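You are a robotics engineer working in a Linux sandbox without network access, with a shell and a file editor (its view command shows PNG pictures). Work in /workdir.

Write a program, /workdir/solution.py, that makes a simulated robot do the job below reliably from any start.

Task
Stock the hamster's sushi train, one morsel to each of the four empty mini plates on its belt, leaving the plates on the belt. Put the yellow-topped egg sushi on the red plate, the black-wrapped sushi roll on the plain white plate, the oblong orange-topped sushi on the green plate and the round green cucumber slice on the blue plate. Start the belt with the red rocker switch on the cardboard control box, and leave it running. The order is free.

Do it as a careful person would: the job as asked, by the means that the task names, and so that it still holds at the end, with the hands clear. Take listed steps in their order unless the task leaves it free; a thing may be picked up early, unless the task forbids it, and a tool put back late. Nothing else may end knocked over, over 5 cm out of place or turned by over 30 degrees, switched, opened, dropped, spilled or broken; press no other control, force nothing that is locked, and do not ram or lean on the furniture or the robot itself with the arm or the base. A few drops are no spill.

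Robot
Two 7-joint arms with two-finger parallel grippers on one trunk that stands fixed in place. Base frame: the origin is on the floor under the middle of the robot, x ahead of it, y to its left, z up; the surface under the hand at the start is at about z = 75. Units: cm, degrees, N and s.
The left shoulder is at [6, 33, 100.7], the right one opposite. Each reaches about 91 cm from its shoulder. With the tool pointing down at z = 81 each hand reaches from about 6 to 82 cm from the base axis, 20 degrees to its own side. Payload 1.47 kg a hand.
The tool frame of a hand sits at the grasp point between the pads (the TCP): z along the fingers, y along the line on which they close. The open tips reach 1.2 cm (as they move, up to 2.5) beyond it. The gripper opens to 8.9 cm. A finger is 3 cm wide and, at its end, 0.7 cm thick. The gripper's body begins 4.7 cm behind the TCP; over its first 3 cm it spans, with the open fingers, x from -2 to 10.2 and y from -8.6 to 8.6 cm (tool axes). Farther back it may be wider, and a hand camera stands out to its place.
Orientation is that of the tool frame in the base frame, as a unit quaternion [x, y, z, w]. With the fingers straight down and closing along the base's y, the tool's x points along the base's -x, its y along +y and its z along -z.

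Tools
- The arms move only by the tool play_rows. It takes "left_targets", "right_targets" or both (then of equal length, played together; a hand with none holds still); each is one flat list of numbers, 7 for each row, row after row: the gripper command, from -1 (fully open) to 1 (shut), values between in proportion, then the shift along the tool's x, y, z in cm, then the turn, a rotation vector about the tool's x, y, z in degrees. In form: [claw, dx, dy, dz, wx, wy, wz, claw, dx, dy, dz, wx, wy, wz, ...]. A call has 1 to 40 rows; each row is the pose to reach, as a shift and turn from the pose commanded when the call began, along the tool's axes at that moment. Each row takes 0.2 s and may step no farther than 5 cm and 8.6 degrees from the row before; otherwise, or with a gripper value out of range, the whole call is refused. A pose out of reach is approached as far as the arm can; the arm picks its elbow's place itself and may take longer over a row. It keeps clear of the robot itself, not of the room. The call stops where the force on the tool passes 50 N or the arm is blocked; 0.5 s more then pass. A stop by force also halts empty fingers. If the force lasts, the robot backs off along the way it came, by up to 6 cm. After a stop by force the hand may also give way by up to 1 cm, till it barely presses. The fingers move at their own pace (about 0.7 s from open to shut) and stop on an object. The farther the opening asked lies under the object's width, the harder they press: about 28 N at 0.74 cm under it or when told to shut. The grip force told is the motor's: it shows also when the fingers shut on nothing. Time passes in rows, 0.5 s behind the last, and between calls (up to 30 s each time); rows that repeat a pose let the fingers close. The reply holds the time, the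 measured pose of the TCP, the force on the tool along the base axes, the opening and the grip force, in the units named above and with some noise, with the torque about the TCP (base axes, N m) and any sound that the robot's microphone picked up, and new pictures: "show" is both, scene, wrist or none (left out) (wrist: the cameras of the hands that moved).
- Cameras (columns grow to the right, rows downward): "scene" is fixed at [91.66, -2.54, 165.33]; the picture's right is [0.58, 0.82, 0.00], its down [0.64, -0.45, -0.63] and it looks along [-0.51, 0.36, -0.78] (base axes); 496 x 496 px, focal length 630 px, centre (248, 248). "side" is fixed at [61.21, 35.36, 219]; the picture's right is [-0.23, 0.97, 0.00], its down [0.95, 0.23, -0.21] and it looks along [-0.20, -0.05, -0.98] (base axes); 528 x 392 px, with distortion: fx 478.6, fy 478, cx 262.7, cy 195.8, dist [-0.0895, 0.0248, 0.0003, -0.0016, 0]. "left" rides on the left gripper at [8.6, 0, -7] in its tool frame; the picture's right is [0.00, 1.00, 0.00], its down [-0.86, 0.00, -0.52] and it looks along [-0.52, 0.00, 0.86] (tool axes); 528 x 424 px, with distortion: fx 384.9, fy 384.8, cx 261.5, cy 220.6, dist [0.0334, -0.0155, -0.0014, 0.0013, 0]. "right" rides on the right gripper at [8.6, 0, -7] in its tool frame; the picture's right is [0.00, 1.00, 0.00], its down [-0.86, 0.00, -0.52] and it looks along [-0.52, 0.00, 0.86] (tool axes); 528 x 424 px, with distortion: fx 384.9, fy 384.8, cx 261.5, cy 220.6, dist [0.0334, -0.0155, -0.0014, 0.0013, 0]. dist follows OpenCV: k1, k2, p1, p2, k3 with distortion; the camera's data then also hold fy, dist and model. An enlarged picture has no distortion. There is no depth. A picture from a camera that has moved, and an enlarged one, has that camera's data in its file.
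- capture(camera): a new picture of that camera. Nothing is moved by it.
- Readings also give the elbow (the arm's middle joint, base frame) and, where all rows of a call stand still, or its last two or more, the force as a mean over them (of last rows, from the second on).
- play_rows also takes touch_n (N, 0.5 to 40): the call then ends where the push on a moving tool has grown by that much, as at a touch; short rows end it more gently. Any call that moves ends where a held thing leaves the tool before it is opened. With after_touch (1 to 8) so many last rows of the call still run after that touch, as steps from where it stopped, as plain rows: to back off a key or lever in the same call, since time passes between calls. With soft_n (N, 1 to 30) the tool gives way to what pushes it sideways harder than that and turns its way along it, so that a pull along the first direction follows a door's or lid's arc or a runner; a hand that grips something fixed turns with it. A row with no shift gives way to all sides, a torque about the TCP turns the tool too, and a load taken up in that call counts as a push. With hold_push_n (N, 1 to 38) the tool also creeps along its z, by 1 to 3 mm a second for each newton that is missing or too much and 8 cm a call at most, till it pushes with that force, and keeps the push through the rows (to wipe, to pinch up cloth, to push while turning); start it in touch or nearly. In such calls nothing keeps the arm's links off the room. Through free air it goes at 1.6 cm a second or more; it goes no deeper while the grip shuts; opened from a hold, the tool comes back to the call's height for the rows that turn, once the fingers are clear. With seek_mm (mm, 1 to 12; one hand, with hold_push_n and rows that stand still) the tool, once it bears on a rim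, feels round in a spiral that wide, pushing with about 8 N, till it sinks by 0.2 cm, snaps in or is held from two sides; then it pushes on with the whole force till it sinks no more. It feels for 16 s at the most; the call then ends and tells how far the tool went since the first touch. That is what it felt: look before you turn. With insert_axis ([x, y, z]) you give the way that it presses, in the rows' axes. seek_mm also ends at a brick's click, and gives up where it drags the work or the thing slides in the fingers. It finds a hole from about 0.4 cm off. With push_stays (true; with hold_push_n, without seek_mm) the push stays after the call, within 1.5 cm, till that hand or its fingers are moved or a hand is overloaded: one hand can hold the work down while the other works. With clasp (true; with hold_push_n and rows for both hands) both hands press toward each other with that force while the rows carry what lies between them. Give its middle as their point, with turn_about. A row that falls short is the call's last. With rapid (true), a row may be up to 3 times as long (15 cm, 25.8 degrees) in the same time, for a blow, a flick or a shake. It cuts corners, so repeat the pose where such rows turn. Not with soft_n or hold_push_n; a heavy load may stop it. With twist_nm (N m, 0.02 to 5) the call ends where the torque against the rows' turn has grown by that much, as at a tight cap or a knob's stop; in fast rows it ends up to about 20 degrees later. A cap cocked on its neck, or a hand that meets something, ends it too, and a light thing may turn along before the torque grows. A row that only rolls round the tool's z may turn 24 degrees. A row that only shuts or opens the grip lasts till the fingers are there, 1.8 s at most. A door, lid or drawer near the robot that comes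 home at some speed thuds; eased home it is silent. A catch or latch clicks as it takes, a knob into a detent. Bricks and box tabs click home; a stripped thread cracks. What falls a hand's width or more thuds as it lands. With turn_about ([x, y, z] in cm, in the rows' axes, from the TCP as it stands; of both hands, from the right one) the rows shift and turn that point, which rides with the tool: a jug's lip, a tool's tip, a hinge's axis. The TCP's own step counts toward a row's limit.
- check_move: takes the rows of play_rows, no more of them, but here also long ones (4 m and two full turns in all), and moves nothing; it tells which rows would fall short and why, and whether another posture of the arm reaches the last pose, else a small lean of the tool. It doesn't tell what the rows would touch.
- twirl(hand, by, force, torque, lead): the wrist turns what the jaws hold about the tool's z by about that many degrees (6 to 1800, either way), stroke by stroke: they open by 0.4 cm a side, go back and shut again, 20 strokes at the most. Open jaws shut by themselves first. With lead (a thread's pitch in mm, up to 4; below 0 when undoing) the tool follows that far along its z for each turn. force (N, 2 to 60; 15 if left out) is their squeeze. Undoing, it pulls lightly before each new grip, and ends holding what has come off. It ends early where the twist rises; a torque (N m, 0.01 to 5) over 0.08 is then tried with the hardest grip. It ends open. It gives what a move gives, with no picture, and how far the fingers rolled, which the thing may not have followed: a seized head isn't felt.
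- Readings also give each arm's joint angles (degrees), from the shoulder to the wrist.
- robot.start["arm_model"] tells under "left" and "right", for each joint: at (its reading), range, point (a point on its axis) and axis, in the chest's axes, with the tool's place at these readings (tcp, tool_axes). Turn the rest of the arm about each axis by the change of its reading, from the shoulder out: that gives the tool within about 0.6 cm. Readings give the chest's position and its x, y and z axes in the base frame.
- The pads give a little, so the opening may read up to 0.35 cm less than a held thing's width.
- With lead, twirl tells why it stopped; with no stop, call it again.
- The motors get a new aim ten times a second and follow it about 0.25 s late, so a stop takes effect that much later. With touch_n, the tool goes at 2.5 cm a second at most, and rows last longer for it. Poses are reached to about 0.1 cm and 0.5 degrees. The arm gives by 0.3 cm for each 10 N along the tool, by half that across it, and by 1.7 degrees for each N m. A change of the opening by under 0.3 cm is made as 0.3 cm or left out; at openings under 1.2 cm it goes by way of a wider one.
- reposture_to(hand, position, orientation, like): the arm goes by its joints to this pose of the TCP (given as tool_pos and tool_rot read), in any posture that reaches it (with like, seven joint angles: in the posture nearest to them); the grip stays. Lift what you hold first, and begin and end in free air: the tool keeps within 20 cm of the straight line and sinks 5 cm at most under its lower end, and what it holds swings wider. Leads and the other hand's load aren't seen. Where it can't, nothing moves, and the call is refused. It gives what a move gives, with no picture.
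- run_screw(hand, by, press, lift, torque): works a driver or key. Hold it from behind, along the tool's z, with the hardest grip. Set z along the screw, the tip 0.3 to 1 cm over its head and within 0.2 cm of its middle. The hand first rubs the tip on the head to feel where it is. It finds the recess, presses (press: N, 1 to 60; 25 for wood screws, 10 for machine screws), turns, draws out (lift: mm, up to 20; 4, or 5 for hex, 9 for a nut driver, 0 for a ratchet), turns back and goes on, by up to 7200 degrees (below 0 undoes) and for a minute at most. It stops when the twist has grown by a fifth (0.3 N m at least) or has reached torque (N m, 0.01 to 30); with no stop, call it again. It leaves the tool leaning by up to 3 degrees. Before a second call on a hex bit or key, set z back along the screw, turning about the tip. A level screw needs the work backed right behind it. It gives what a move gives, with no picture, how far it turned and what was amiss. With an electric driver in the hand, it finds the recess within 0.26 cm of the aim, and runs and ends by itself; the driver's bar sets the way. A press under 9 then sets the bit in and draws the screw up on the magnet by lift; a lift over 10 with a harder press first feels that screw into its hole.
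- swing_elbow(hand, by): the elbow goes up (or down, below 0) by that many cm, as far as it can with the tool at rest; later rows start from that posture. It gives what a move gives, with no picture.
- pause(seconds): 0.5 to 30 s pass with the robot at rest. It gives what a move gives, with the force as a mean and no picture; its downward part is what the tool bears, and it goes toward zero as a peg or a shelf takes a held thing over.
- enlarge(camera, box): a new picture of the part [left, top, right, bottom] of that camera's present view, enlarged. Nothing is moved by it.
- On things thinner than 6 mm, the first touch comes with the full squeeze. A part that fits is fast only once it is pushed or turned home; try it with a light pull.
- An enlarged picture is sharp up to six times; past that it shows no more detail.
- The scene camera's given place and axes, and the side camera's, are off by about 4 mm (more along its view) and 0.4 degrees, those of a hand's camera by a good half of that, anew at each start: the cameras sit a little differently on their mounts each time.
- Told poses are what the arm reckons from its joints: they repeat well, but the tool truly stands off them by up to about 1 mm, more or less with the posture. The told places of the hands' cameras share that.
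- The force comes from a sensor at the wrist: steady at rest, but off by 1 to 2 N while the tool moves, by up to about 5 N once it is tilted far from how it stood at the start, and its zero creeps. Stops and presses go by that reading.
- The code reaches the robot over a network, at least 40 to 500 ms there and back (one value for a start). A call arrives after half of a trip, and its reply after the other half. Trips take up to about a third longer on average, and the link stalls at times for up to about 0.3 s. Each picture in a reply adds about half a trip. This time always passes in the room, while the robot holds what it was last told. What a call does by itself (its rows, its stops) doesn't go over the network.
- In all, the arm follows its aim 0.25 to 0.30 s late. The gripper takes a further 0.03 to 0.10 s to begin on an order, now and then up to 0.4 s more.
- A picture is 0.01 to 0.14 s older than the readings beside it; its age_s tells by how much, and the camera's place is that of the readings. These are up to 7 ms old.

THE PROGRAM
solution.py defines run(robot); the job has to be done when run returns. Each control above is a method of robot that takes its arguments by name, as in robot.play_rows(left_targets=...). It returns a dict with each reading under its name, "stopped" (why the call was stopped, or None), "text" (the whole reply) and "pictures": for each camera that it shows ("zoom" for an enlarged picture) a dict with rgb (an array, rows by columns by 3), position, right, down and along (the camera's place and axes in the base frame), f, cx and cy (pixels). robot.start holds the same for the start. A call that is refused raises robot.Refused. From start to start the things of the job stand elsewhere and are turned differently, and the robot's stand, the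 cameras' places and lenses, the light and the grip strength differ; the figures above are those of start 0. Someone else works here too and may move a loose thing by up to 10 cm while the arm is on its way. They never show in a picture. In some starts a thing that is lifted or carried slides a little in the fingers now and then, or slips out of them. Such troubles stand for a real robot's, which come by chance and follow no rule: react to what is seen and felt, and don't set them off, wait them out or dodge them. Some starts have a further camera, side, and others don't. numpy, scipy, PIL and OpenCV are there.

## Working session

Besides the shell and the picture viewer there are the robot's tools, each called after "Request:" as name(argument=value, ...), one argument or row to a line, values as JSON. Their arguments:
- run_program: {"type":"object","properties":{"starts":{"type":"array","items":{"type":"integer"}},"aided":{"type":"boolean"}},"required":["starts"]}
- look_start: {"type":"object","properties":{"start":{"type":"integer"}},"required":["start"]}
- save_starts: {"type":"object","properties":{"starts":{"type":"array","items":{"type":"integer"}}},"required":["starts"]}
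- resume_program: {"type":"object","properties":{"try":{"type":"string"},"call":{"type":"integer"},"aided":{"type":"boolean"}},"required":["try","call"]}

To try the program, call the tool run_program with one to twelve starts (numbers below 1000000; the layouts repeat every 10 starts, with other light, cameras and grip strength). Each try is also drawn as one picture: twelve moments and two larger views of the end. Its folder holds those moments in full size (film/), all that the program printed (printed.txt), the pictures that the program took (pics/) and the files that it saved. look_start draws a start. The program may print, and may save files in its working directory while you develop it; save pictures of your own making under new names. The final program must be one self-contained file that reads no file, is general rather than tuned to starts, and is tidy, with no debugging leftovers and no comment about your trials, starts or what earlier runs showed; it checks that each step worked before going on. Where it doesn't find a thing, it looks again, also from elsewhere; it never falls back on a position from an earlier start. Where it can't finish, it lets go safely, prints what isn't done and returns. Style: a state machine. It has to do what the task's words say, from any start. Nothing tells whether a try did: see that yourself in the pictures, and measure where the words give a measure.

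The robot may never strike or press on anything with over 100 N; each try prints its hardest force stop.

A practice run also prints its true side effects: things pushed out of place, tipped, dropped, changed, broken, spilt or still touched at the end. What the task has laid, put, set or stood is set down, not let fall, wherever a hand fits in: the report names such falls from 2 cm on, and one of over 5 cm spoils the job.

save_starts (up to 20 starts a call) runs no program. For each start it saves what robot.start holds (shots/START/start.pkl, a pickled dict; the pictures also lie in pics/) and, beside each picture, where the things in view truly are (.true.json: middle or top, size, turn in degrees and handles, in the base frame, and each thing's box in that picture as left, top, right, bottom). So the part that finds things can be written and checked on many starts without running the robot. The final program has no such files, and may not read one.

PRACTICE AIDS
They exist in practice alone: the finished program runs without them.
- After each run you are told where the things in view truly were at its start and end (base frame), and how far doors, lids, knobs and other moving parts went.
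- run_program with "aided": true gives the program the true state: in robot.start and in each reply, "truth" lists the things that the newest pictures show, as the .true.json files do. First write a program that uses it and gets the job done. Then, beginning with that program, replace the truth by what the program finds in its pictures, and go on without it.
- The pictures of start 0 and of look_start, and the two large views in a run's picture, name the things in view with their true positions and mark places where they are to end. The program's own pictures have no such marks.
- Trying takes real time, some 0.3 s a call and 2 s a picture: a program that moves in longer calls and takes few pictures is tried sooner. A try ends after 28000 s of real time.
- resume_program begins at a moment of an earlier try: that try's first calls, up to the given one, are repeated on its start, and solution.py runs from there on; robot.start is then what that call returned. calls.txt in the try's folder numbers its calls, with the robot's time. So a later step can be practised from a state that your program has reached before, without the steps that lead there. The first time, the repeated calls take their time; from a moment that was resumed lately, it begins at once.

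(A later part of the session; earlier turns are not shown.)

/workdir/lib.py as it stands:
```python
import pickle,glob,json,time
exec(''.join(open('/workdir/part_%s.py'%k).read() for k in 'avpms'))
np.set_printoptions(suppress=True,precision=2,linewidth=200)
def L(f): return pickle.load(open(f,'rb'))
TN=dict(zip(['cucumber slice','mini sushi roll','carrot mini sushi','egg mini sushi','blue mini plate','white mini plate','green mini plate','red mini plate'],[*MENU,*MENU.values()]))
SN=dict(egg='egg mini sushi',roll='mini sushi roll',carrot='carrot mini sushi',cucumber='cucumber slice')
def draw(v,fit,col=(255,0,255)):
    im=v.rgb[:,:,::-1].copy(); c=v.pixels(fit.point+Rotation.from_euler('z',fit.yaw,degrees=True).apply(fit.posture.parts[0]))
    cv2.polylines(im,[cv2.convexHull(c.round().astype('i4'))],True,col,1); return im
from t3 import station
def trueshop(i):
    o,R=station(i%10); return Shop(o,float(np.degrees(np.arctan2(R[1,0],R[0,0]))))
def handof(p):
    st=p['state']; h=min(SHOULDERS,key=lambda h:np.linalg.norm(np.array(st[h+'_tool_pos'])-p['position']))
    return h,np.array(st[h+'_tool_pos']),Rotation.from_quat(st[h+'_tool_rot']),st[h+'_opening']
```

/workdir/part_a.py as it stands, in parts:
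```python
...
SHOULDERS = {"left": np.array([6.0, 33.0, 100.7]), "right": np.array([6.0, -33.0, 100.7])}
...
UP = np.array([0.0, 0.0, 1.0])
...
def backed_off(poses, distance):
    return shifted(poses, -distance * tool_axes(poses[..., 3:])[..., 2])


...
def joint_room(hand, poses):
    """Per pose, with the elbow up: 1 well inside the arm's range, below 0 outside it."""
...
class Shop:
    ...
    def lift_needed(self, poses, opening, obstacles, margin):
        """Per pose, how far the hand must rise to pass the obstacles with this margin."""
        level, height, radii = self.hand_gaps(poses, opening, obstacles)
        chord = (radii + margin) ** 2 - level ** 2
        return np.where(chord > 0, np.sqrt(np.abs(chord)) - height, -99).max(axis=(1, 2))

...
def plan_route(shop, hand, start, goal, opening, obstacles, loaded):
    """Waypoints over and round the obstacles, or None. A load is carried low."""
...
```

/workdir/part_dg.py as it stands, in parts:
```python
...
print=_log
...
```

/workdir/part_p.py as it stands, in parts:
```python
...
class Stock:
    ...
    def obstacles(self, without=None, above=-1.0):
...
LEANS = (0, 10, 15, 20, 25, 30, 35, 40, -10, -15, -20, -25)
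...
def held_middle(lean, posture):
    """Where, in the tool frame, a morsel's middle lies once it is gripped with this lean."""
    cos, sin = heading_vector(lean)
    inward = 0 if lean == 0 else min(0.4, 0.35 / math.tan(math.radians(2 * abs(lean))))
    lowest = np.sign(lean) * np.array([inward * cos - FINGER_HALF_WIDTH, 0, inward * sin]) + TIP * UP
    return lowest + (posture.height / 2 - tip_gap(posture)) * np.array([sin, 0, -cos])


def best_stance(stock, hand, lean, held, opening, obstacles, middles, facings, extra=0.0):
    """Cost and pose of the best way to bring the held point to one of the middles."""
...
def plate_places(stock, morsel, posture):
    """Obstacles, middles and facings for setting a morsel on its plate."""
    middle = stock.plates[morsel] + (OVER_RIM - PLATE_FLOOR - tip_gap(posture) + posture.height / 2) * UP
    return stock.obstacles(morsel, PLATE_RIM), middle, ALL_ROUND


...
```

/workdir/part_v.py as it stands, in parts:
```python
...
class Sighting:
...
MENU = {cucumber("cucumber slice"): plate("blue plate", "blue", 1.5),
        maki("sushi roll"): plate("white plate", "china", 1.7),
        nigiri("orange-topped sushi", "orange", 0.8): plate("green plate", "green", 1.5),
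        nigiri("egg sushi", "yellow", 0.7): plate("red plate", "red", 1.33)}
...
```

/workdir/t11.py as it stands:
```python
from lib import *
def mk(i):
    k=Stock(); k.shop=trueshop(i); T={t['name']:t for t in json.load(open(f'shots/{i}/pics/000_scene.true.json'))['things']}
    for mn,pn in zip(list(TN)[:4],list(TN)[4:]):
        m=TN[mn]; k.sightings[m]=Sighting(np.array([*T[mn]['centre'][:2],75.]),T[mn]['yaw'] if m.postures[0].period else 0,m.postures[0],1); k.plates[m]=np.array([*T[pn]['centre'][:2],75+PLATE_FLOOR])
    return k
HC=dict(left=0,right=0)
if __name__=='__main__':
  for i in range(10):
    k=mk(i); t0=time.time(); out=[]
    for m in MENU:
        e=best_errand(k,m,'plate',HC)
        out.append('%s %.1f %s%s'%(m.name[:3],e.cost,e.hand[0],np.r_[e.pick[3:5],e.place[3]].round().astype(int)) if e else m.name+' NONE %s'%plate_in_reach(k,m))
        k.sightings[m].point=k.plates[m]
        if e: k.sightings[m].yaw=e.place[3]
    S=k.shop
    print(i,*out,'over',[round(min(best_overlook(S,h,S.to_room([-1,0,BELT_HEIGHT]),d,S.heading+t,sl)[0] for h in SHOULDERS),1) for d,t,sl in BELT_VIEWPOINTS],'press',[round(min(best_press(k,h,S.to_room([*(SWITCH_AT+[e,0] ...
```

```bash
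cd /workdir && grep -v "feel\|approach -> GRIP\|set_down ->\|  grip " runs/022_start15/log.txt | cut -c1-150 | awk '/PRESS_SWITCH/{f=1} f' | head -90; echo; grep  "plan ->\|Setback" runs/022_start11/log.txt | cut -c1-130 | tail -14
```

```text
  294 plan -> PRESS_SWITCH 
       #55 left belt switch 0.77 [71.19 16.68 79.95] yaw 5 d [-0.33 -0.22]
  318 press_switch -> CHECK_BELT 
  344 check_belt -> PRESS_SWITCH 
       #58 left belt switch 0.80 [71.35 16.72 79.95] yaw 178 d [-0.17 -0.18]
  368 press_switch -> CHECK_BELT 
  386 check_belt -> SURVEY_BELT 
       #62 left red plate 0.80 [90.45 46.56 80.75] yaw 0 d [ 0.02 -0.2 ]
  386 survey_belt -> REVIEW [85.14 45.18] 0.3
       #63 left cucumber slice 0.80 [90.2  53.44 80.75] yaw 0 d [-0.17  0.02]
       #64 left sushi roll 0.68 [90.21 40.17 80.75] yaw 0 d [-0.26  0.08]
       #65 left orange-topped sushi 0.88 [89.91 35.73 80.75] yaw 162 d [-0.3  -0.04]
  386 review -> PLAN 
  386 plan -> PRESS_SWITCH 
       #66 left belt switch 0.74 [71.17 16.69 79.95] yaw 5 d [-0.34 -0.21]
  413 press_switch -> CHECK_BELT 
  446 check_belt -> PRESS_SWITCH 
       #69 left belt switch 0.80 [71.36 16.71 79.95] yaw 178 d [-0.15 -0.19]
  470 press_switch -> CHECK_BELT 
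  488 check_belt -> SURVEY_BELT 
       #73 left red plate 0.83 [86.98 32.21 80.75] yaw 0 d [ 0.11 -0.24]
  488 survey_belt -> REVIEW [85.14 45.18] 0.3
       #74 left cucumber slice 0.77 [90.46 37.88 80.75] yaw 0 d [-0.03  0.1 ]
       #75 left sushi roll None near [81.08 34.13 80.75]
       #76 left orange-topped sushi 0.88 [80.03 38.62 80.75] yaw 2 d [0.14 0.4 ]
       #77 left sushi roll 0.75 [80.89 34.14 80.75] yaw 0 d [-0.19  0.01]
  496 review -> PLAN 
  496 plan -> APPROACH egg sushi left pick [ 44.  21.  78. -20.   0.  -0.] place [59. 29. 78.  0.  0.  0.] plate False cost 5.5
       #78 left egg sushi 0.89 [43.83 21.62 75.  ] yaw 160 d [-0.21  0.43]
       #79 left egg sushi 0.86 [43.87 21.61 75.  ] yaw 160 d [ 0.04 -0.01]
       #80 left egg sushi None near [43.87 21.61 75.  ]
  529 grip -> CARRY 
  533 carry -> SET_DOWN 1.05 0.9 [  9.  20.  -5. 112.   2.  48.   3.]
       #81 left egg sushi 0.89 [59.11 29.08 75.  ] yaw -2 d [-0.13  0.06]
  542 check_place -> PLAN 
  542 plan -> APPROACH egg sushi left pick [59. 29. 78. -3.  0.  0.] place [59. 37. 78. -0.  0. -0.] plate False cost 5.0
       #82 left egg sushi 0.88 [59.14 29.08 75.  ] yaw -2 d [ 0.02 -0.  ]
       #83 left egg sushi 0.85 [59.13 29.07 75.  ] yaw -2 d [-0.01 -0.01]
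       #84 left egg sushi None near [59.13 29.07 75.  ]
  561 grip -> CARRY 
  565 carry -> SET_DOWN 1.07 0.7 [  2.  20.  -7. 112.   3.  48.  -7.]
       #85 left egg sushi 0.88 [59.14 37.1  75.  ] yaw -2 d [-0.05  0.08]
  573 check_place -> PLAN 
  573 plan -> APPROACH egg sushi left pick [59. 37. 78. -3.  0. -0.] place [59. 29. 78.  0.  0.  0.] plate False cost 4.9
       #86 left egg sushi 0.88 [59.12 37.09 75.  ] yaw -2 d [-0.02 -0.01]
       #87 left egg sushi 0.85 [59.16 37.09 75.  ] yaw -2 d [ 0.03 -0.  ]
       #88 left egg sushi None near [59.16 37.09 75.  ]
  592 grip -> CARRY 
  596 carry -> SET_DOWN 1.12 0.0 [  8.  20.  -4. 112.   2.  48.   3.]
       #89 left egg sushi 0.89 [59.18 29.02 75.  ] yaw -2 d [-0.06  0.  ]
  604 check_place -> PLAN 
  604 plan -> APPROACH egg sushi left pick [59. 29. 78. -2.  0.  0.] place [59. 37. 78. -0.  0. -0.] plate False cost 5.0
       #90 left egg sushi 0.88 [59.17 29.02 75.  ] yaw 0 d [-0.01  0.  ]
       #91 left egg sushi 0.84 [59.24 29.03 75.  ] yaw -2 d [0.07 0.  ]
       #92 left egg sushi None near [59.24 29.03 75.  ]
  624 grip -> CARRY 
  628 carry -> SET_DOWN 1.05 1.0 [  1.  20.  -6. 111.   2.  49.  -6.]
       #93 left egg sushi 0.88 [59.21 37.03 75.  ] yaw 0 d [0.01 0.01]
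  635 check_place -> PLAN 
  635 plan -> REVIEW 
       #94 left cucumber slice 0.77 [90.42 37.92 80.75] yaw 0 d [-0.07  0.13]
       #95 left sushi roll 0.50 [80.97 34.27 80.75] yaw 0 d [-0.11  0.14]
       #96 left orange-topped sushi 0.88 [79.99 38.64 80.75] yaw 2 d [0.11 0.43]
  643 review -> PLAN 
  643 plan -> PRESS_SWITCH 
       #97 left belt switch 0.77 [71.16 16.69 79.95] yaw 5 d [-0.35 -0.2 ]
  669 press_switch -> CHECK_BELT 
  687 check_belt -> WITHDRAW 
  691 withdraw -> DONE 
Not done: the egg sushi is not on the red plate

   44 plan -> APPROACH cucumber slice left pick [ 69.  19.  78. -60.  35.  -0.] place [79. 61. 84. 70. 35.  0.] plate True cost 5.
   89 plan -> APPROACH sushi roll left pick [ 36.  41.  78. 100.  20.   0.] place [68. 66. 84. 40. 20.  0.] plate True cost 4.9
Setback in carry: injected
  142 plan -> FIND_MORSELS 
  150 plan -> APPROACH sushi roll left pick [ 36.  41.  78.  10. -20.  -0.] place [  68.   66.   84. -120.  -20.   -0.] plate True
  195 plan -> APPROACH orange-topped sushi left pick [48. 42. 78.  8.  0. -0.] place [65. 69. 84. 20.  0. -0.] plate True cost 5.4
  236 plan -> REVIEW 
  252 plan -> PRESS_SWITCH 
  343 plan -> PRESS_SWITCH 
  435 plan -> APPROACH egg sushi left pick [ 68.  38.  78. -50.  30.  -0.] place [60. 75. 84. 80. 30.  0.] plate True cost 4.1
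Setback in carry: there is no free way for the left hand
  475 plan -> APPROACH egg sushi left pick [ 68.  38.  78. -50.  30.  -0.] place [ 60.  75.  84. -10.  30.  -0.] plate True cost 3
  509 plan -> REVIEW 
  515 plan -> PRESS_SWITCH 
```

```bash
cd /workdir && cat > t27.py <<'E'
from t11 import *
import sys
k=mk(5); S=k.shop; m=list(MENU)[3]; k.plates[m]=np.array([86.98,32.21,80.75])
for o,P in zip(list(MENU)[:3],([90.46,37.88],[80.89,34.14],[80.03,38.62])): k.sightings[o].point=np.array([*P,80.75])
k.sightings[m]=Sighting(np.array([59.14,37.1,75]),-2,m.postures[0],1); p=m.postures[0]
for hand in SHOULDERS:
  for lean in LEANS:
    held=held_middle(lean,p); c,pl=best_stance(k,hand,lean,held,1.8,*plate_places(k,m,p))
    if np.isfinite(c):
        c2,pk=best_stance(k,hand,lean,held,2.9,k.obstacles(m,0.3),k.sightings[m].point+0.55*UP,np.array([-2,178]))
        print(hand,lean,round(c,1),pl,joint_room(hand,[pl,backed_off(pl,7)]),c2,pk is not None and plan_route(S,hand,backed_off(pk,3),backed_off(pl,7),1.1,k.obstacles(m),True) is not None)
        print('  lift',S.lift_needed(backed_off(pl,7),1.1,k.obstacles(m),1.3))
E
python3 t27.py
```

```text
left 30 5.5 [86.8 32.1 84.  30.  30.   0. ] [0.5 1. ] inf False
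  lift [-5.4]
left 35 3.6 [86.7 32.  84.  30.  35.   0. ] [1. 1.] inf False
  lift [-5.1]
left 40 3.2 [86.5 32.  84.  30.  40.   0. ] [1. 1.] inf False
  lift [-2.]
```

```bash
cd /workdir && cat build.sh && wc -l part_*.py && cat part_s.py
```

```text
#!/bin/sh
cd /workdir; cat part_a.py part_v.py part_p.py part_m.py part_s.py $1 > solution.py; python3 -c "import solution"
   300 part_a.py
    40 part_d.py
    85 part_df.py
    60 part_dg.py
    11 part_e.py
    45 part_f.py
    20 part_g.py
   157 part_m.py
   249 part_p.py
   488 part_s.py
    11 part_t.py
   375 part_v.py
   107 part_x.py
    44 part_x0.py
  1992 total


# --------------------------------------------------------------------- the state machine

class State(enum.Enum):
    CLEAR_VIEW = "clear_view"
    FIND_SHOP = "find_shop"
    SURVEY_BELT = "survey_belt"
    FIND_MORSELS = "find_morsels"
    PLAN = "plan"
    APPROACH = "approach"
    GRIP = "grip"
    CARRY = "carry"
    SET_DOWN = "set_down"
    CHECK_PLACE = "check_place"
    REVIEW = "review"
    PRESS_SWITCH = "press_switch"
    CHECK_BELT = "check_belt"
    RECOVER = "recover"
    WITHDRAW = "withdraw"
    DONE = "done"


MAX_ERRANDS, MAX_RELAYS, MAX_SEARCHES, MAX_SHUNTS, MAX_SETBACKS = 10, 4, 3, 5, 16
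PRESS_FORCES = (16, 30, 38)
SQUEEZES = (0.05, 0.06, 0.07, 0.08, 0.09, 0.1, 0.12, 0.14, 0.16, 0.18)
BELT_VIEWPOINTS = [(31, 0, 0), (34, 45, 22), (34, -45, 22)]     # distance, turn and slant


class Job:
    """Each state is a method that does one step, checks it and returns the next state."""

    def __init__(self, robot):
        self.arms = Arms(robot)
        self.cameras = Cameras(robot, self.arms)
        self.stock = Stock()
        self.tries = Counter()
        self.errand = None
        self.attempt = None         # (hand, pose) of the stance that is being tried
        self.lost_near = None       # where to look first for a morsel that has gone
        self.former_plates = None   # the plates' places before the belt was run to bring one round
        self.holding = self.reviewed = self.belt_wanted = self.belt_running = False

    # ---- getting about

    def is_parked(self, hand):
        return self.arms.off_by(hand, parking(hand)) < 2

    def hand_costs(self):
        """A hand that is already out is preferred."""
        return {hand: 0.7 * self.is_parked(hand) for hand in SHOULDERS}

    def cheapest(self, stance):
        options = {hand: stance(hand) for hand in SHOULDERS}
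        hand = min(options, key=lambda hand: options[hand][0] + self.hand_costs()[hand])
        return (hand, options[hand][1]) if np.isfinite(options[hand][0]) else (None, None)

    def route(self, hand, goal):
        if self.stock.shop is None:
            return [self.arms.pose(hand), goal]
        return plan_route(self.stock.shop, hand, self.arms.pose(hand), goal,
                          self.arms.asked_opening[hand], self.stock.obstacles(), False)

    def follow(self, hand, route):
        if route is None:
            raise NoWay(f"there is no free way for the {hand} hand")
        if self.arms.off_by(hand, route[-1]) > 0.2:
            self.arms.move(hand, route[1:], 4.0)

    def climb(self, hand, height):
        """Take a hand up over everything, straightening it if the arm cannot follow otherwise."""
        here = self.arms.pose(hand)
        for angles in (here[3:], [here[3], 0, 0], [azimuth(hand, here), 0, 0]):
            with contextlib.suppress(NoWay):
                return self.follow(hand, self.route(hand, perch(hand, np.r_[here[:3], angles], height)))
        raise NoWay(f"the {hand} hand finds no way up")

    def travel(self, hand, goal):
        """Take an empty hand to a pose: directly if it is near, else high over everything."""
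        here, shop = self.arms.pose(hand), self.stock.shop
        near = (abs(azimuth(hand, goal) - azimuth(hand, here)) < 25 and abs(goal[3] - here[3]) < 90
                and self.arms.elbow_twist(hand) < 35)
        if not (near and shop and self.route(hand, goal)):
            height = (shop.table_z if shop else TABLE_Z) + TRAVEL_HEIGHT
            self.climb(hand, height)
            self.arms.swing_to(hand, perch(hand, goal, height))
        self.follow(hand, self.route(hand, goal))

    def park(self, but=None):
        for hand in SHOULDERS:
            if hand != but and not self.is_parked(hand):
                self.travel(hand, parking(hand))

    def bring(self, hand, goal, opening):
        self.park(but=hand)
        self.arms.set_opening(hand, opening)
        self.travel(hand, goal)

    def overlook(self, local, distance, turn, slant):
        """Put a hand's camera over a point of the shop; returns that hand, or None."""
        shop = self.stock.shop
        hand, pose = self.cheapest(
            lambda hand: best_overlook(shop, hand, shop.to_room(local), distance, shop.heading + turn, slant))
        if hand:
            self.bring(hand, pose, FULL_OPENING)
        return hand

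    def overlook_belt(self, viewpoint):
        hand = self.overlook([-1, 0, BELT_HEIGHT], *viewpoint)
        if hand is None:
            raise Setback("no hand can look down on the belt")
        return hand

    # ---- finding things

    def search(self, camera, morsels, tipped_too):
        """Look through this camera's whole picture for these morsels; returns those not found."""
        stock, view, missing = self.stock, self.cameras.look(camera), []
        for morsel in morsels:
            levels = (0, BELT_HEIGHT) if morsel in stock.handled else (0,)
            spots = [spot for level in levels for spot in spot_morsel(view, morsel, stock.shop, level)]
            looks = (self.cameras.inspect(camera, morsel, point, 1.5, tipped_too)
                     for _, point in sorted(spots, key=lambda spot: -spot[0])[:5])
            if not stock.note(morsel, next(filter(None, looks), None)):
                missing.append(morsel)
        return missing

    def lookouts(self):
        """Points of the shop to look down on, the likeliest first."""
        points = np.array([[-33, -15, 0], [-33, 15, 0], [-33, -45, 0], [-33, 45, 0],
                           [-10, -12, 0], [-10, 20, 0], [10, 0, 0], [-14, -40, 0]], float)
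        if self.lost_near is None:
            return points
        return points[np.argsort(level_distance(points, self.stock.shop.to_shop(self.lost_near)))]

    def aim_pick(self, reach):
        """Look at the morsel and shift the pick onto it; False if the errand no longer fits it."""
        stock, errand, morsel = self.stock, self.errand, self.errand.morsel
        before = stock.sightings[morsel]
        tipped_too = morsel in stock.handled or not before.posture.upright
        seen = stock.note(morsel, self.cameras.inspect(errand.hand, morsel, before.point, reach, tipped_too))
        if seen and morsel not in stock.served and seen.posture is before.posture:
            turn = wrap(seen.yaw - before.yaw, seen.posture.period or 360)
            if abs(turn) < 20 and level_distance(seen.point, before.point) < 1.5:
                errand.pick = poses_at(seen.point + seen.posture.height / 2 * UP,
                                       errand.pick[3:] + [turn, 0, 0], errand.held)
                return True
        self.arms.move(errand.hand, [backed_off(errand.pick, LOOK_BACK)], 3.0)
        if seen is None or seen.posture is not before.posture:
            stock.failures.append(self.attempt)
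        if seen is None:
            self.lost_near = before.point
            self.search(errand.hand, [morsel], tipped_too)
        return False

    def choose_errand(self, morsel):
        """Straight to the plate if that can be done, else by way of the table."""
        purposes = ["plate"] if self.stock.sightings[morsel].posture.upright else ["right"]
        if self.tries["relay", morsel] < MAX_RELAYS and plate_in_reach(self.stock, morsel):
            purposes.append("table")
        errands = (best_errand(self.stock, morsel, purpose, self.hand_costs()) for purpose in purposes)
        return next(filter(None, errands), None)

    # ---- handling a morsel

    def lower_fingers(self):
        """Bring the fingertips just over the surface round the morsel, or over the plates' rims."""
        stock, arms, errand, hand = self.stock, self.arms, self.errand, self.errand.hand
        base, gap = stock.sightings[errand.morsel].point, tip_gap(errand.posture)
        if stock.by_a_plate(base) and base[2] > stock.shop.table_z + FLOOR_HEIGHT + 1:
            errand.pick = shifted(errand.pick, (stock.shop.table_z + OVER_RIM - base[2] - gap) * UP)
            arms.move(hand, [shifted(errand.pick, HOVER * UP)], 1.0)
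            if arms.feel(hand, errand.pick, 2.0, 0.15):
                raise Setback(f"something is in the way by the {errand.morsel.name}")
            return
        arms.move(hand, [shifted(errand.pick, HOVER * UP)], 1.0)
        if not arms.feel(hand, shifted(errand.pick, -1.1 * UP), 2.5, 0.12):
            raise Setback(f"no surface was felt under the {errand.morsel.name}")
        surplus = arms.pose(hand)[2] + gap - errand.pick[2]
        if surplus > (0.3 if stock.handled else 0.9):
            raise Setback(f"the fingers met something over the {errand.morsel.name}")
        if abs(surplus) > 0.15 and abs(base[2] - stock.shop.table_z) < 0.01 and not stock.handled:
            stock.raise_table(surplus)
            errand.place = shifted(errand.place, surplus * UP)
        errand.pick = shifted(errand.pick, surplus * UP)
        arms.move(hand, [errand.pick], 1.0)

    def pinch(self):
        """Close a little farther each time, till the morsel is just felt; whether it was."""
        arms, hand, width = self.arms, self.errand.hand, self.errand.width
        for squeeze in SQUEEZES:
            arms.set_opening(hand, width + 0.4)
            arms.set_opening(hand, width - squeeze)
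            force = arms.grip_force(hand)
            if force >= 0.5:
                return arms.reading(hand, "opening") < width + 0.3
        return False

    def release(self, pose, leeway):
        """Lower the morsel to this pose or till it touches, open a little and draw back."""
        arms, hand = self.arms, self.errand.hand
        arms.move(hand, [shifted(pose, HOVER * UP)], 1.5)
        for _ in range(2):
            if not arms.feel(hand, pose, 2.0, 0.2) or arms.pose(hand)[2] < pose[2] + leeway:
                break
        else:
            arms.move(hand, [backed_off(pose, LOOK_BACK)], 1.5)
            raise Setback(f"something is in the way of the {self.errand.morsel.name}")
        self.holding = False
        arms.set_opening(hand, self.errand.width + ROOM_TO_RELEASE)
        arms.move(hand, [shifted(pose, 1.5 * UP), backed_off(pose, LOOK_BACK)], 1.5)

    def put_back(self):
        """Return the morsel to where it was taken; failing that, set it on what is below."""
        errand, here = self.errand, self.arms.pose(self.errand.hand)
        key = "put back", errand.morsel, self.tries[errand.morsel]
        self.tries[key] += 1
        if self.tries[key] == 1:
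            self.follow(errand.hand, errand.route(self.stock, here, shifted(errand.pick, HOVER * UP)))
            self.release(errand.pick, HOVER)
        else:
            self.holding = False
            self.arms.feel(errand.hand, shifted(here, -20 * UP), 2.5, 0.5)
            self.arms.set_opening(errand.hand, errand.width + ROOM_TO_RELEASE)

    # ---- the states

    def clear_view(self):
        self.park()
        return State.FIND_SHOP

    def find_shop(self):
        """Find the restaurant in the fixed cameras' pictures, else look round with the hands."""
        self.tries["shop"] += 1
        if self.tries["shop"] > MAX_SEARCHES:
            return State.WITHDRAW
        self.stock.shop, views = None, []
        if self.tries["shop"] == 1:
            views = [self.cameras.look(camera) for camera in self.cameras.fixed]
        else:
            for hand, toward in itertools.product(SHOULDERS, (-25, 10, 45)):
                facing = OUTWARD[hand] * toward
                over = SHOULDERS[hand][:2] + 45 * heading_vector(facing)
                self.bring(hand, np.array([*over, TABLE_Z + 40, facing, 50, 0]), FULL_OPENING)
                views.append(self.cameras.look(hand))
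        self.stock.shop = spot_shop(views)
        return State.SURVEY_BELT if self.stock.shop else State.FIND_SHOP

    def survey_belt(self):
        """From above: where exactly the belt is, and the empty plates on it."""
        stock = self.stock
        for viewpoint in BELT_VIEWPOINTS:
            hand = self.overlook_belt(viewpoint)
            view = self.cameras.look(hand)
            if not (stock.plates or stock.sightings):
                shop = fit_shop(view, stock.shop)
                if shop is None:
                    continue
                stock.shop = shop
            for morsel in stock.waiting():
                if morsel not in stock.plates:
                    near = scan_belt(view, MENU[morsel], stock.shop)
                    found = self.cameras.inspect(hand, MENU[morsel], near, 1.5)
                    if found:
                        stock.plates[morsel] = found.point
            if stock.plates.keys() >= set(stock.waiting()):
                break
        if not (stock.plates or stock.sightings):
            return State.FIND_SHOP
        stock.given_up |= set(stock.waiting()) - stock.plates.keys()
        if self.former_plates and stock.plates:
            stock.follow_belt(self.former_plates)
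            self.former_plates = None
            return State.REVIEW
        return State.PLAN

    def find_morsels(self):
        """Find the morsels whose place is not known: with the fixed cameras, then with the hands."""
        stock = self.stock
        missing = [morsel for morsel in stock.waiting() if morsel not in stock.sightings]
        for attempt in range(MAX_SEARCHES):
            tipped_too = attempt > 0 or not stock.handled.isdisjoint(missing)
            if missing:
                self.park()
            for camera in self.cameras.fixed:
                missing = missing and self.search(camera, missing, tipped_too)
            for local in self.lookouts():
                hand = missing and self.overlook(local, 36, *BELT_VIEWPOINTS[attempt][1:])
                if hand:
                    missing = self.search(hand, missing, tipped_too)
        stock.given_up.update(missing)
        return State.PLAN

    def plan(self):
        """Choose the next errand; with none left, go over the plates and turn to the switch."""
        stock, self.errand, self.attempt = self.stock, None, None
        if not stock.plates.keys() >= set(stock.waiting()):
            return State.SURVEY_BELT
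        if not stock.sightings.keys() >= set(stock.waiting()):
            return State.FIND_MORSELS
        for morsel in stock.waiting():
            self.errand = self.choose_errand(morsel) if self.tries[morsel] < MAX_ERRANDS else None
            if self.errand:
                self.tries[morsel] += 1
                return State.APPROACH
        if stock.served and not self.reviewed:
            return State.REVIEW
        if self.tries["shunt"] < MAX_SHUNTS and not all(plate_in_reach(stock, one) for one in stock.waiting()):
            self.tries["shunt"] += 1
            self.former_plates = stock.plates
        self.belt_wanted = True
        return State.PRESS_SWITCH

    def approach(self):
        """Close in on the morsel, looking twice on the way in case it has been moved."""
        errand, hand = self.errand, self.errand.hand
        self.attempt = hand, errand.pick
        self.bring(hand, backed_off(errand.pick, LOOK_BACK), errand.width + ROOM_TO_GRIP)
        if not self.aim_pick(2.5):
            return State.PLAN
        if not self.arms.in_reach(hand, errand.pick):
            raise Setback(f"the {hand} hand does not reach the {errand.morsel.name}")
        self.arms.move(hand, [backed_off(errand.pick, NEAR_BACK)], 3.0)
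        return State.GRIP if self.aim_pick(1.0) else State.PLAN

    def grip(self):
        """Take the morsel gently, lift it, and see that its place is empty."""
        errand, morsel, hand = self.errand, self.errand.morsel, self.errand.hand
        self.lost_near, self.reviewed = self.stock.sightings[morsel].point, False
        self.lower_fingers()
        self.stock.handled.add(morsel)
        if not self.pinch():
            self.arms.set_opening(hand, self.arms.reading(hand, "opening") + 1.0)
            raise Setback(f"the {morsel.name} was not felt between the fingers")
        self.holding = True
        self.arms.move(hand, [shifted(errand.pick, 0.7 * UP), backed_off(errand.pick, NEAR_BACK)], 1.0)
        left = self.cameras.inspect(hand, morsel, self.lost_near, 0.5, not errand.posture.upright)
        if left and level_distance(left.point, self.lost_near) < 0.7:
            raise Slip(f"the {morsel.name} stayed behind")
        return State.CARRY

    def carry(self):
        """Carry the morsel low to where it goes, and look at the plate once more."""
        stock, errand, morsel, hand = self.stock, self.errand, self.errand.morsel, self.errand.hand
        self.attempt = hand, errand.place
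        self.follow(hand, errand.route(stock, self.arms.pose(hand), backed_off(errand.place, LOOK_BACK)))
        if not self.arms.in_reach(hand, errand.place):
            raise Setback(f"the {hand} hand does not reach the place for the {morsel.name}")
        if not errand.to_plate:
            self.tries["relay", morsel] += 1
            return State.SET_DOWN
        expected = stock.plates[morsel]
        found = self.cameras.inspect(hand, MENU[morsel], expected, 1.5)
        if found:
            errand.place = shifted(errand.place, found.point - expected)
            stock.plates[morsel] = found.point
        elif (stock.shop.in_sight(self.cameras.aim(hand).eye, expected, 1.8, FIXTURES)[0]
              and not self.tries["plate", morsel]):
            self.tries["plate", morsel] += 1
            del stock.plates[morsel]
            raise Setback(f"the {MENU[morsel].name} is not where it was")
        return State.SET_DOWN

    def set_down(self):
        self.release(self.errand.place, 0.4)
        return State.CHECK_PLACE

    def check_place(self):
        """See that the morsel lies where it was put; a doubt about a plate is settled from above."""
        stock, errand, morsel = self.stock, self.errand, self.errand.morsel
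        middle = errand.place[:3] + tool_axes(errand.place[3:]) @ errand.held
        self.lost_near = stock.plates[morsel] if errand.to_plate else np.r_[middle[:2], stock.shop.table_z]
        stock.note(morsel, self.cameras.inspect(errand.hand, morsel, self.lost_near, 2.0, True))
        if errand.to_plate and morsel not in stock.served:
            stock.note(morsel, None)
            return State.REVIEW
        return State.PLAN

    def review(self):
        """Look at the stocked plates from above, and from other sides while one is in doubt."""
        stock, self.errand, self.attempt = self.stock, None, None
        doubtful = [morsel for morsel in stock.plates if morsel in stock.served
                    or (morsel in stock.handled and morsel not in stock.sightings)]
        latest = dict.fromkeys(doubtful)
        for viewpoint in BELT_VIEWPOINTS:
            hand = doubtful and self.overlook_belt(viewpoint)
            for morsel in doubtful:
                seen = self.cameras.inspect(hand, morsel, stock.plates[morsel], 2.0, True)
                latest[morsel] = stock.note(morsel, seen or latest[morsel])
            doubtful = [morsel for morsel in doubtful if morsel not in stock.served]
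        self.reviewed = True
        return State.PLAN

    def press_switch(self):
        """Press the far end of the red rocker to start the belt, the near end to stop it."""
        arms, shop, end = self.arms, self.stock.shop, 1.0 if self.belt_wanted else -1.0
        middle, point = (shop.to_room([*(SWITCH_AT + [along, 0]), SWITCH_HEIGHT]) for along in (0, end))
        hand, pose = self.attempt = self.cheapest(lambda hand: best_press(self.stock, hand, point))
        if hand is None:
            return State.WITHDRAW
        self.bring(hand, backed_off(pose, LOOK_BACK + 1), 0.0)
        found = self.cameras.inspect(hand, SWITCH, middle, 1.5)
        if found is None:
            raise Setback("the red switch was not seen")
        pose, force = shifted(pose, found.point - middle), PRESS_FORCES[self.tries["press"]]
        arms.move(hand, [shifted(pose, 0.9 * UP)], 2.0)
        self.tries["press"] += 1
        arms.feel(hand, shifted(pose, -0.5 * UP), 2.0, 0.15)
        arms.feel(hand, shifted(pose, -(1.0 + 0.1 * force) * UP), force, 0.1)
        arms.move(hand, [shifted(pose, 3.5 * UP)], 2.0)
        arms.move(hand, [backed_off(pose, LOOK_BACK)], 2.0)
        self.attempt = None
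        return State.CHECK_BELT

    def check_belt(self):
        """The belt runs if its plates move on between two pictures."""
        hand, places = self.overlook_belt(BELT_VIEWPOINTS[max(self.tries["press"] - 1, 0)]), []
        for _ in range(2):
            view = self.cameras.look(hand)
            places.append([scan_belt(view, its_plate, self.stock.shop) for its_plate in MENU.values()])
            self.arms.pause(1.5)
        moved = level_distance(*np.array(places))
        self.belt_running = np.sum((moved > 1.2) & (moved < 12)) >= 2
        if self.belt_running != self.belt_wanted:
            return State.PRESS_SWITCH if self.tries["press"] < len(PRESS_FORCES) else State.WITHDRAW
        self.tries["press"] = 0
        if not self.belt_running:
            self.stock.plates = {}
            return State.SURVEY_BELT
        if self.former_plates:
            self.belt_wanted = False
            self.arms.pause(0.5 + 7 * (self.tries["shunt"] % 3))
            return State.PRESS_SWITCH
        return State.WITHDRAW

    def recover(self):
        """Put down what is held, get clear, and look again for the morsel in question."""
        stock, arms, errand = self.stock, self.arms, self.errand
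        arms.pause(0.5)
        if self.attempt:
            stock.failures.append(self.attempt)
            self.attempt = None
        if self.holding:
            self.put_back()
        for hand in SHOULDERS:
            if arms.pose(hand)[2] < TABLE_Z + TRAVEL_HEIGHT - 8:
                arms.feel(hand, shifted(arms.pose(hand), 4 * UP), 10, 1.0)
        if self.tries["setbacks"] >= MAX_SETBACKS:
            return State.WITHDRAW
        if self.belt_wanted or self.belt_running:
            return State.CHECK_BELT if self.tries["press"] else State.PRESS_SWITCH
        if errand and errand.morsel in stock.handled:
            self.errand, self.lost_near = None, arms.pose(errand.hand)[:3]
            if self.search(errand.hand, [errand.morsel], True) and stock.by_a_plate(self.lost_near):
                return State.REVIEW
        return State.PLAN if stock.shop else State.CLEAR_VIEW

    def withdraw(self):
        self.tries["withdraw"] += 1
        if self.tries["withdraw"] <= 2:
            self.park()
        return State.DONE

    def after(self, state, trouble):
        """The state that follows when this one met with trouble."""
        print(f"Setback in {state.value}: {trouble}")
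        self.tries["setbacks"] += 1
        if isinstance(trouble, Slip):
            self.holding, self.attempt = False, None
        ending = state is State.WITHDRAW or self.tries["setbacks"] > MAX_SETBACKS + 2
        return State.WITHDRAW if ending else State.RECOVER

    def report(self):
        undone = [f"the {morsel.name} is not on the {its_plate.name}"
                  for morsel, its_plate in MENU.items() if morsel not in self.stock.served]
        if not self.belt_running:
            undone.append("the belt is not running")
        print("Not done: " + "; ".join(undone) if undone else "All four plates are stocked and the belt runs.")


def run(robot):
    job, state = Job(robot), State.CLEAR_VIEW
    while state is not State.DONE:
        try:
            state = getattr(job, state.value)()
        except (Setback, robot.Refused) as trouble:
            state = job.after(state, trouble)
    job.report()
```

```bash
cd /workdir && cat part_p.py
```

```text
# ------------------------------------------------------------------------ what is known

class Stock:
    """What the robot knows of the restaurant, its plates and the morsels."""

    def __init__(self):
        self.shop = None
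        self.plates = {}        # morsel: the middle of its plate's floor
        self.sightings = {}     # morsel: where and how it was last seen
        self.served, self.handled, self.given_up = set(), set(), set()
        self.failures = []      # (hand, pose) of the stances that did not work out

    def waiting(self):
        return [morsel for morsel in MENU if morsel not in self.served | self.given_up]

    def note(self, morsel, sighting):
        """Keep what a look at a morsel showed, and whether it lies well on its plate."""
        self.sightings.pop(morsel, None)
        self.served.discard(morsel)
        if sighting:
            self.sightings[morsel] = sighting
            off_centre = level_distance(sighting.point, self.plates.get(morsel, [np.inf] * 2))
            if sighting.posture.upright and off_centre < MENU[morsel].radius - 0.55:
                self.served.add(morsel)
        return sighting

    def by_a_plate(self, point):
        return any(level_distance(point, middle) < MENU[morsel].radius + 2.6
                   for morsel, middle in self.plates.items())

    def obstacles(self, without=None, above=-1.0):
        loose = []
        for morsel, seen in self.sightings.items():
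            top, radius = seen.point + seen.posture.height * UP, morsel.radius + 0.05
            if morsel is without:
                continue
            if seen.posture.upright and seen.posture.period:
                ends = 0.5 * np.r_[heading_vector(seen.yaw), 0]
                loose += [self.shop.disc(top + side * ends, radius - 0.5) for side in (-1, 1)]
            else:
                loose.append(self.shop.disc(top, radius))
        return self.shop.obstacles(loose, above)

    def raise_table(self, surplus):
        """Take over the table's height as it was felt."""
        self.shop.table_z += surplus
        for point in [*self.plates.values(), *(seen.point for seen in self.sightings.values())]:
            point[2] += surplus

    def follow_belt(self, former):
        """Move the stocked plates on from their former places as far as the empty ones have gone."""
        line = self.shop.belt_line()

        def index(point):
            return level_distance(line, point).argmin()

        empty = next(iter(self.plates))
        gone = index(self.plates[empty]) - index(former[empty])
        for morsel in self.served:
            self.plates[morsel] = line[(index(former[morsel]) + gone) % len(line)].copy()
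            self.sightings[morsel].point = self.plates[morsel].copy()

    def wariness(self, hand, poses):
        """Per pose, an extra cost for being like a stance that did not work out."""
        costs = np.zeros(len(poses))
        for failed_hand, failed in self.failures:
            turn = 0.4 * np.abs(wrap(poses[:, 3] - failed[3])) + np.abs(poses[:, 4] - failed[4])
            near = level_distance(poses, failed) < 4
            costs += near * (3 * np.exp(-(turn / 15) ** 2) + (failed_hand == hand))
        return costs


# ------------------------------------------------------------------------------- stances

LOOK_BACK, NEAR_BACK, HOVER = 7.0, 3.0, 1.3
ROOM_TO_GRIP, ROOM_TO_RELEASE = 1.8, 0.7
OVER_RIM = PLATE_RIM + 0.1
TRAVEL_HEIGHT = 31.0
CAMERA_TILT = 31.0
LEANS = (0, 10, 15, 20, 25, 30, 35, 40, -10, -15, -20, -25)
RIGHTING_LEANS = (3, 63)
ALL_ROUND = np.arange(0, 360, 10)


def tip_gap(posture):
    """How far above the surface the fingertips stay as they grip."""
    return 0.08 if posture.height < 1 else 0.15


def held_middle(lean, posture):
    """Where, in the tool frame, a morsel's middle lies once it is gripped with this lean."""
    cos, sin = heading_vector(lean)
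    inward = 0 if lean == 0 else min(0.4, 0.35 / math.tan(math.radians(2 * abs(lean))))
    lowest = np.sign(lean) * np.array([inward * cos - FINGER_HALF_WIDTH, 0, inward * sin]) + TIP * UP
    return lowest + (posture.height / 2 - tip_gap(posture)) * np.array([sin, 0, -cos])


def best_stance(stock, hand, lean, held, opening, obstacles, middles, facings, extra=0.0):
    """Cost and pose of the best way to bring the held point to one of the middles."""
    shop, middles = stock.shop, np.broadcast_to(middles, (len(facings), 3))
    turned = wrap(facings - azimuth(hand, middles))
    angles = np.column_stack([azimuth(hand, middles) + turned, 0 * turned + lean, 0 * turned])
    poses = poses_at(middles, angles, held)
    looks = backed_off(poses, LOOK_BACK)
    room = np.minimum(joint_room(hand, poses), joint_room(hand, looks))
    costs = 3 * (1 - room) + np.abs(turned) / 200 + stock.wariness(hand, poses) + extra
    fit = [index for index in np.argsort(costs) if room[index] >= 0][:40]
    if not fit:
        return np.inf, None
    poses, looks, costs = poses[fit], looks[fit], costs[fit]
    clearance = np.min([shop.clearance(stage, opening, obstacles)
                        for stage in (poses, backed_off(poses, NEAR_BACK), looks)], axis=0)
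    eyes = looks[:, :3] + tool_axes(looks[:, 3:]) @ CAMERA_IN_TOOL
    costs += 4 * np.maximum(1.5 - clearance, 0) + 4 * ~shop.in_sight(eyes, middles[fit], 1.5, obstacles)
    costs[clearance < 0.35] = np.inf
    return costs.min(), poses[costs.argmin()]


def best_overlook(shop, hand, point, distance, facing, slant):
    """Cost and pose from which this hand's camera looks down on a point."""
    facings = azimuth(hand, point) + np.arange(-90, 91, 10)
    angles = np.array(list(itertools.product(facings, range(10, 61, 5), [0])), float)
    sight = tool_axes(angles - [0, CAMERA_TILT, 0])[..., 2]
    poses = poses_at(point - distance * sight, angles, CAMERA_IN_TOOL)
    room = joint_room(hand, poses)
    clearance = shop.clearance(poses, FULL_OPENING, shop.obstacles(above=6))
    costs = (3 * (1 - room) + np.abs(angles[:, 1] - CAMERA_TILT - slant) / 8
             + np.abs(wrap(angles[:, 0] - facing)) / 40)
    costs[(room < 0) | (clearance < 1.5)] = np.inf
    return costs.min(), poses[costs.argmin()]


def best_press(stock, hand, point):
    """Cost and pose that put the lowest corner of the shut fingers on a point of the switch."""
    shop, toward = stock.shop, azimuth(hand, point)
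    facings = toward + wrap(shop.heading - toward) + np.arange(-60, 61, 15)
    angles = np.array(list(itertools.product(facings, range(20, 45, 5), range(-40, 41, 10))), float)
    corners = np.array(list(itertools.product((-1, 1), (-1, 1), [1])))
    corners = corners * [FINGER_HALF_WIDTH, FINGER_THICKNESS, TIP]
    poses = poses_at(point, angles, corners[np.argmin((tool_axes(angles) @ corners.T)[:, 2], axis=1)])
    room = np.minimum(joint_room(hand, poses), joint_room(hand, backed_off(poses, LOOK_BACK)))
    clearance = shop.clearance(poses, 0, shop.obstacles(above=SWITCH_HEIGHT))
    costs = (3 * (1 - room) + 4 * np.maximum(1.5 - clearance, 0) + stock.wariness(hand, poses)
             + np.abs(angles[:, 2]) / 30 + angles[:, 1] / 40)
    costs[(room < 0) | (clearance < 0.3)] = np.inf
    return costs.min(), poses[costs.argmin()]


def perch(hand, pose, height):
    """A pose with the same angles, high over everything, as near as the arm's range allows."""
    high = shifted(pose, max(height - pose[2], 0) * UP)
    outward = np.r_[heading_vector(azimuth(hand, pose)), 0]
    poses = np.array([shifted(high, step * outward) for step in sorted(range(-24, 19, 3), key=abs)])
    return poses[np.argmax(np.minimum(joint_room(hand, poses), 0.3))]


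def parking(hand):
    """A pose out at the hand's own side, clear of the cameras' view."""
    facing = 75.0 * OUTWARD[hand]
    return np.array([*(SHOULDERS[hand][:2] + 40 * heading_vector(facing)), TABLE_Z + 35, facing, 0, 0])


# ------------------------------------------------------------------------------- errands

@dataclass
class Errand:
    """One morsel's way in one hand: to its plate, or to a better place on the table."""
    morsel: Thing
    posture: Posture
    width: float
    hand: str
    pick: np.ndarray
    place: np.ndarray
    held: np.ndarray
    to_plate: bool
    cost: float

    def route(self, stock, start, goal):
        obstacles = stock.obstacles(self.morsel)
        return plan_route(stock.shop, self.hand, start, goal, self.width, obstacles, True)


def plate_places(stock, morsel, posture):
    """Obstacles, middles and facings for setting a morsel on its plate."""
    middle = stock.plates[morsel] + (OVER_RIM - PLATE_FLOOR - tip_gap(posture) + posture.height / 2) * UP
    return stock.obstacles(morsel, PLATE_RIM), middle, ALL_ROUND


def table_places(stock, morsel, height):
    """Obstacles, middles, facings and costs of free places on the table; near the plate is cheap."""
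    local = np.array(list(itertools.product((-40, -33, -26), range(-40, 41, 8), [height])), float)
    spots = stock.shop.to_room(local)
    lying = np.array([seen.point for seen in stock.sightings.values()])
    spots = spots[level_distance(spots[:, None], lying).min(axis=1) > 5]
    middles, facings = np.repeat(spots, 12, axis=0), np.tile(np.arange(0, 360, 30), len(spots))
    toward = stock.plates[morsel] - middles
    costs = np.linalg.norm(toward, axis=1) / 6 + np.abs(wrap(facings - bearing(toward), 180)) / 45
    return stock.obstacles(morsel, 0.0), middles, facings, costs


def plate_in_reach(stock, morsel):
    posture = morsel.postures[0]
    places = plate_places(stock, morsel, posture)
    return any(np.isfinite(best_stance(stock, hand, lean, held_middle(lean, posture),
                                       posture.width + ROOM_TO_RELEASE, *places)[0])
               for lean in LEANS for hand in SHOULDERS)


def holds(morsel, seen, righting):
    """Width, facings, lean at the pick and lean at the place, for each way to hold a morsel."""
    posture = seen.posture
    ends = seen.yaw + np.array([0, 180]) if posture.period else ALL_ROUND
    if righting:
        away, back = (ends[:1], ends[1:]) if posture.period == 360 else (ends, ends)
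        return [(posture.width, away, *RIGHTING_LEANS), (posture.width, back, *RIGHTING_LEANS[::-1])]
    sides = [(posture.width, ends)]
    if not posture.upright:
        sides.append((morsel.postures[0].height + 0.08, ends + 90))
    return [(*side, lean, lean) for side in sides for lean in LEANS]


def best_errand(stock, morsel, purpose, hand_costs):
    """The best way to take a morsel to its "plate", to the "table", or to "right" it there; or None."""
    seen = stock.sightings[morsel]
    posture = seen.posture
    if purpose == "plate":
        places = plate_places(stock, morsel, posture)
    else:
        places = table_places(stock, morsel, 0.9 if purpose == "right" else posture.height / 2)
    around = stock.obstacles(morsel, seen.point[2] - stock.shop.table_z + 0.3)
    errands = []
    for hand, hold in itertools.product(SHOULDERS, holds(morsel, seen, purpose == "right")):
        width, facings, lean, place_lean = hold
        held = held_middle(lean, posture)
        cost, pick = best_stance(stock, hand, lean, held, width + ROOM_TO_GRIP, around,
                                 seen.point + posture.height / 2 * UP, facings)
        if not np.isfinite(cost):
            continue
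        more, place = best_stance(stock, hand, place_lean, held, width + ROOM_TO_RELEASE, *places)
        if np.isfinite(more):
            cost += more + abs(lean) / 15 + hand_costs[hand]
            errands.append(Errand(morsel, posture, width, hand, pick, place, held, purpose == "plate", cost))
    for errand in sorted(errands, key=lambda errand: errand.cost)[:6]:
        ends = backed_off(errand.pick, NEAR_BACK), backed_off(errand.place, LOOK_BACK)
        if errand.route(stock, *ends):
            return errand
    return None
```

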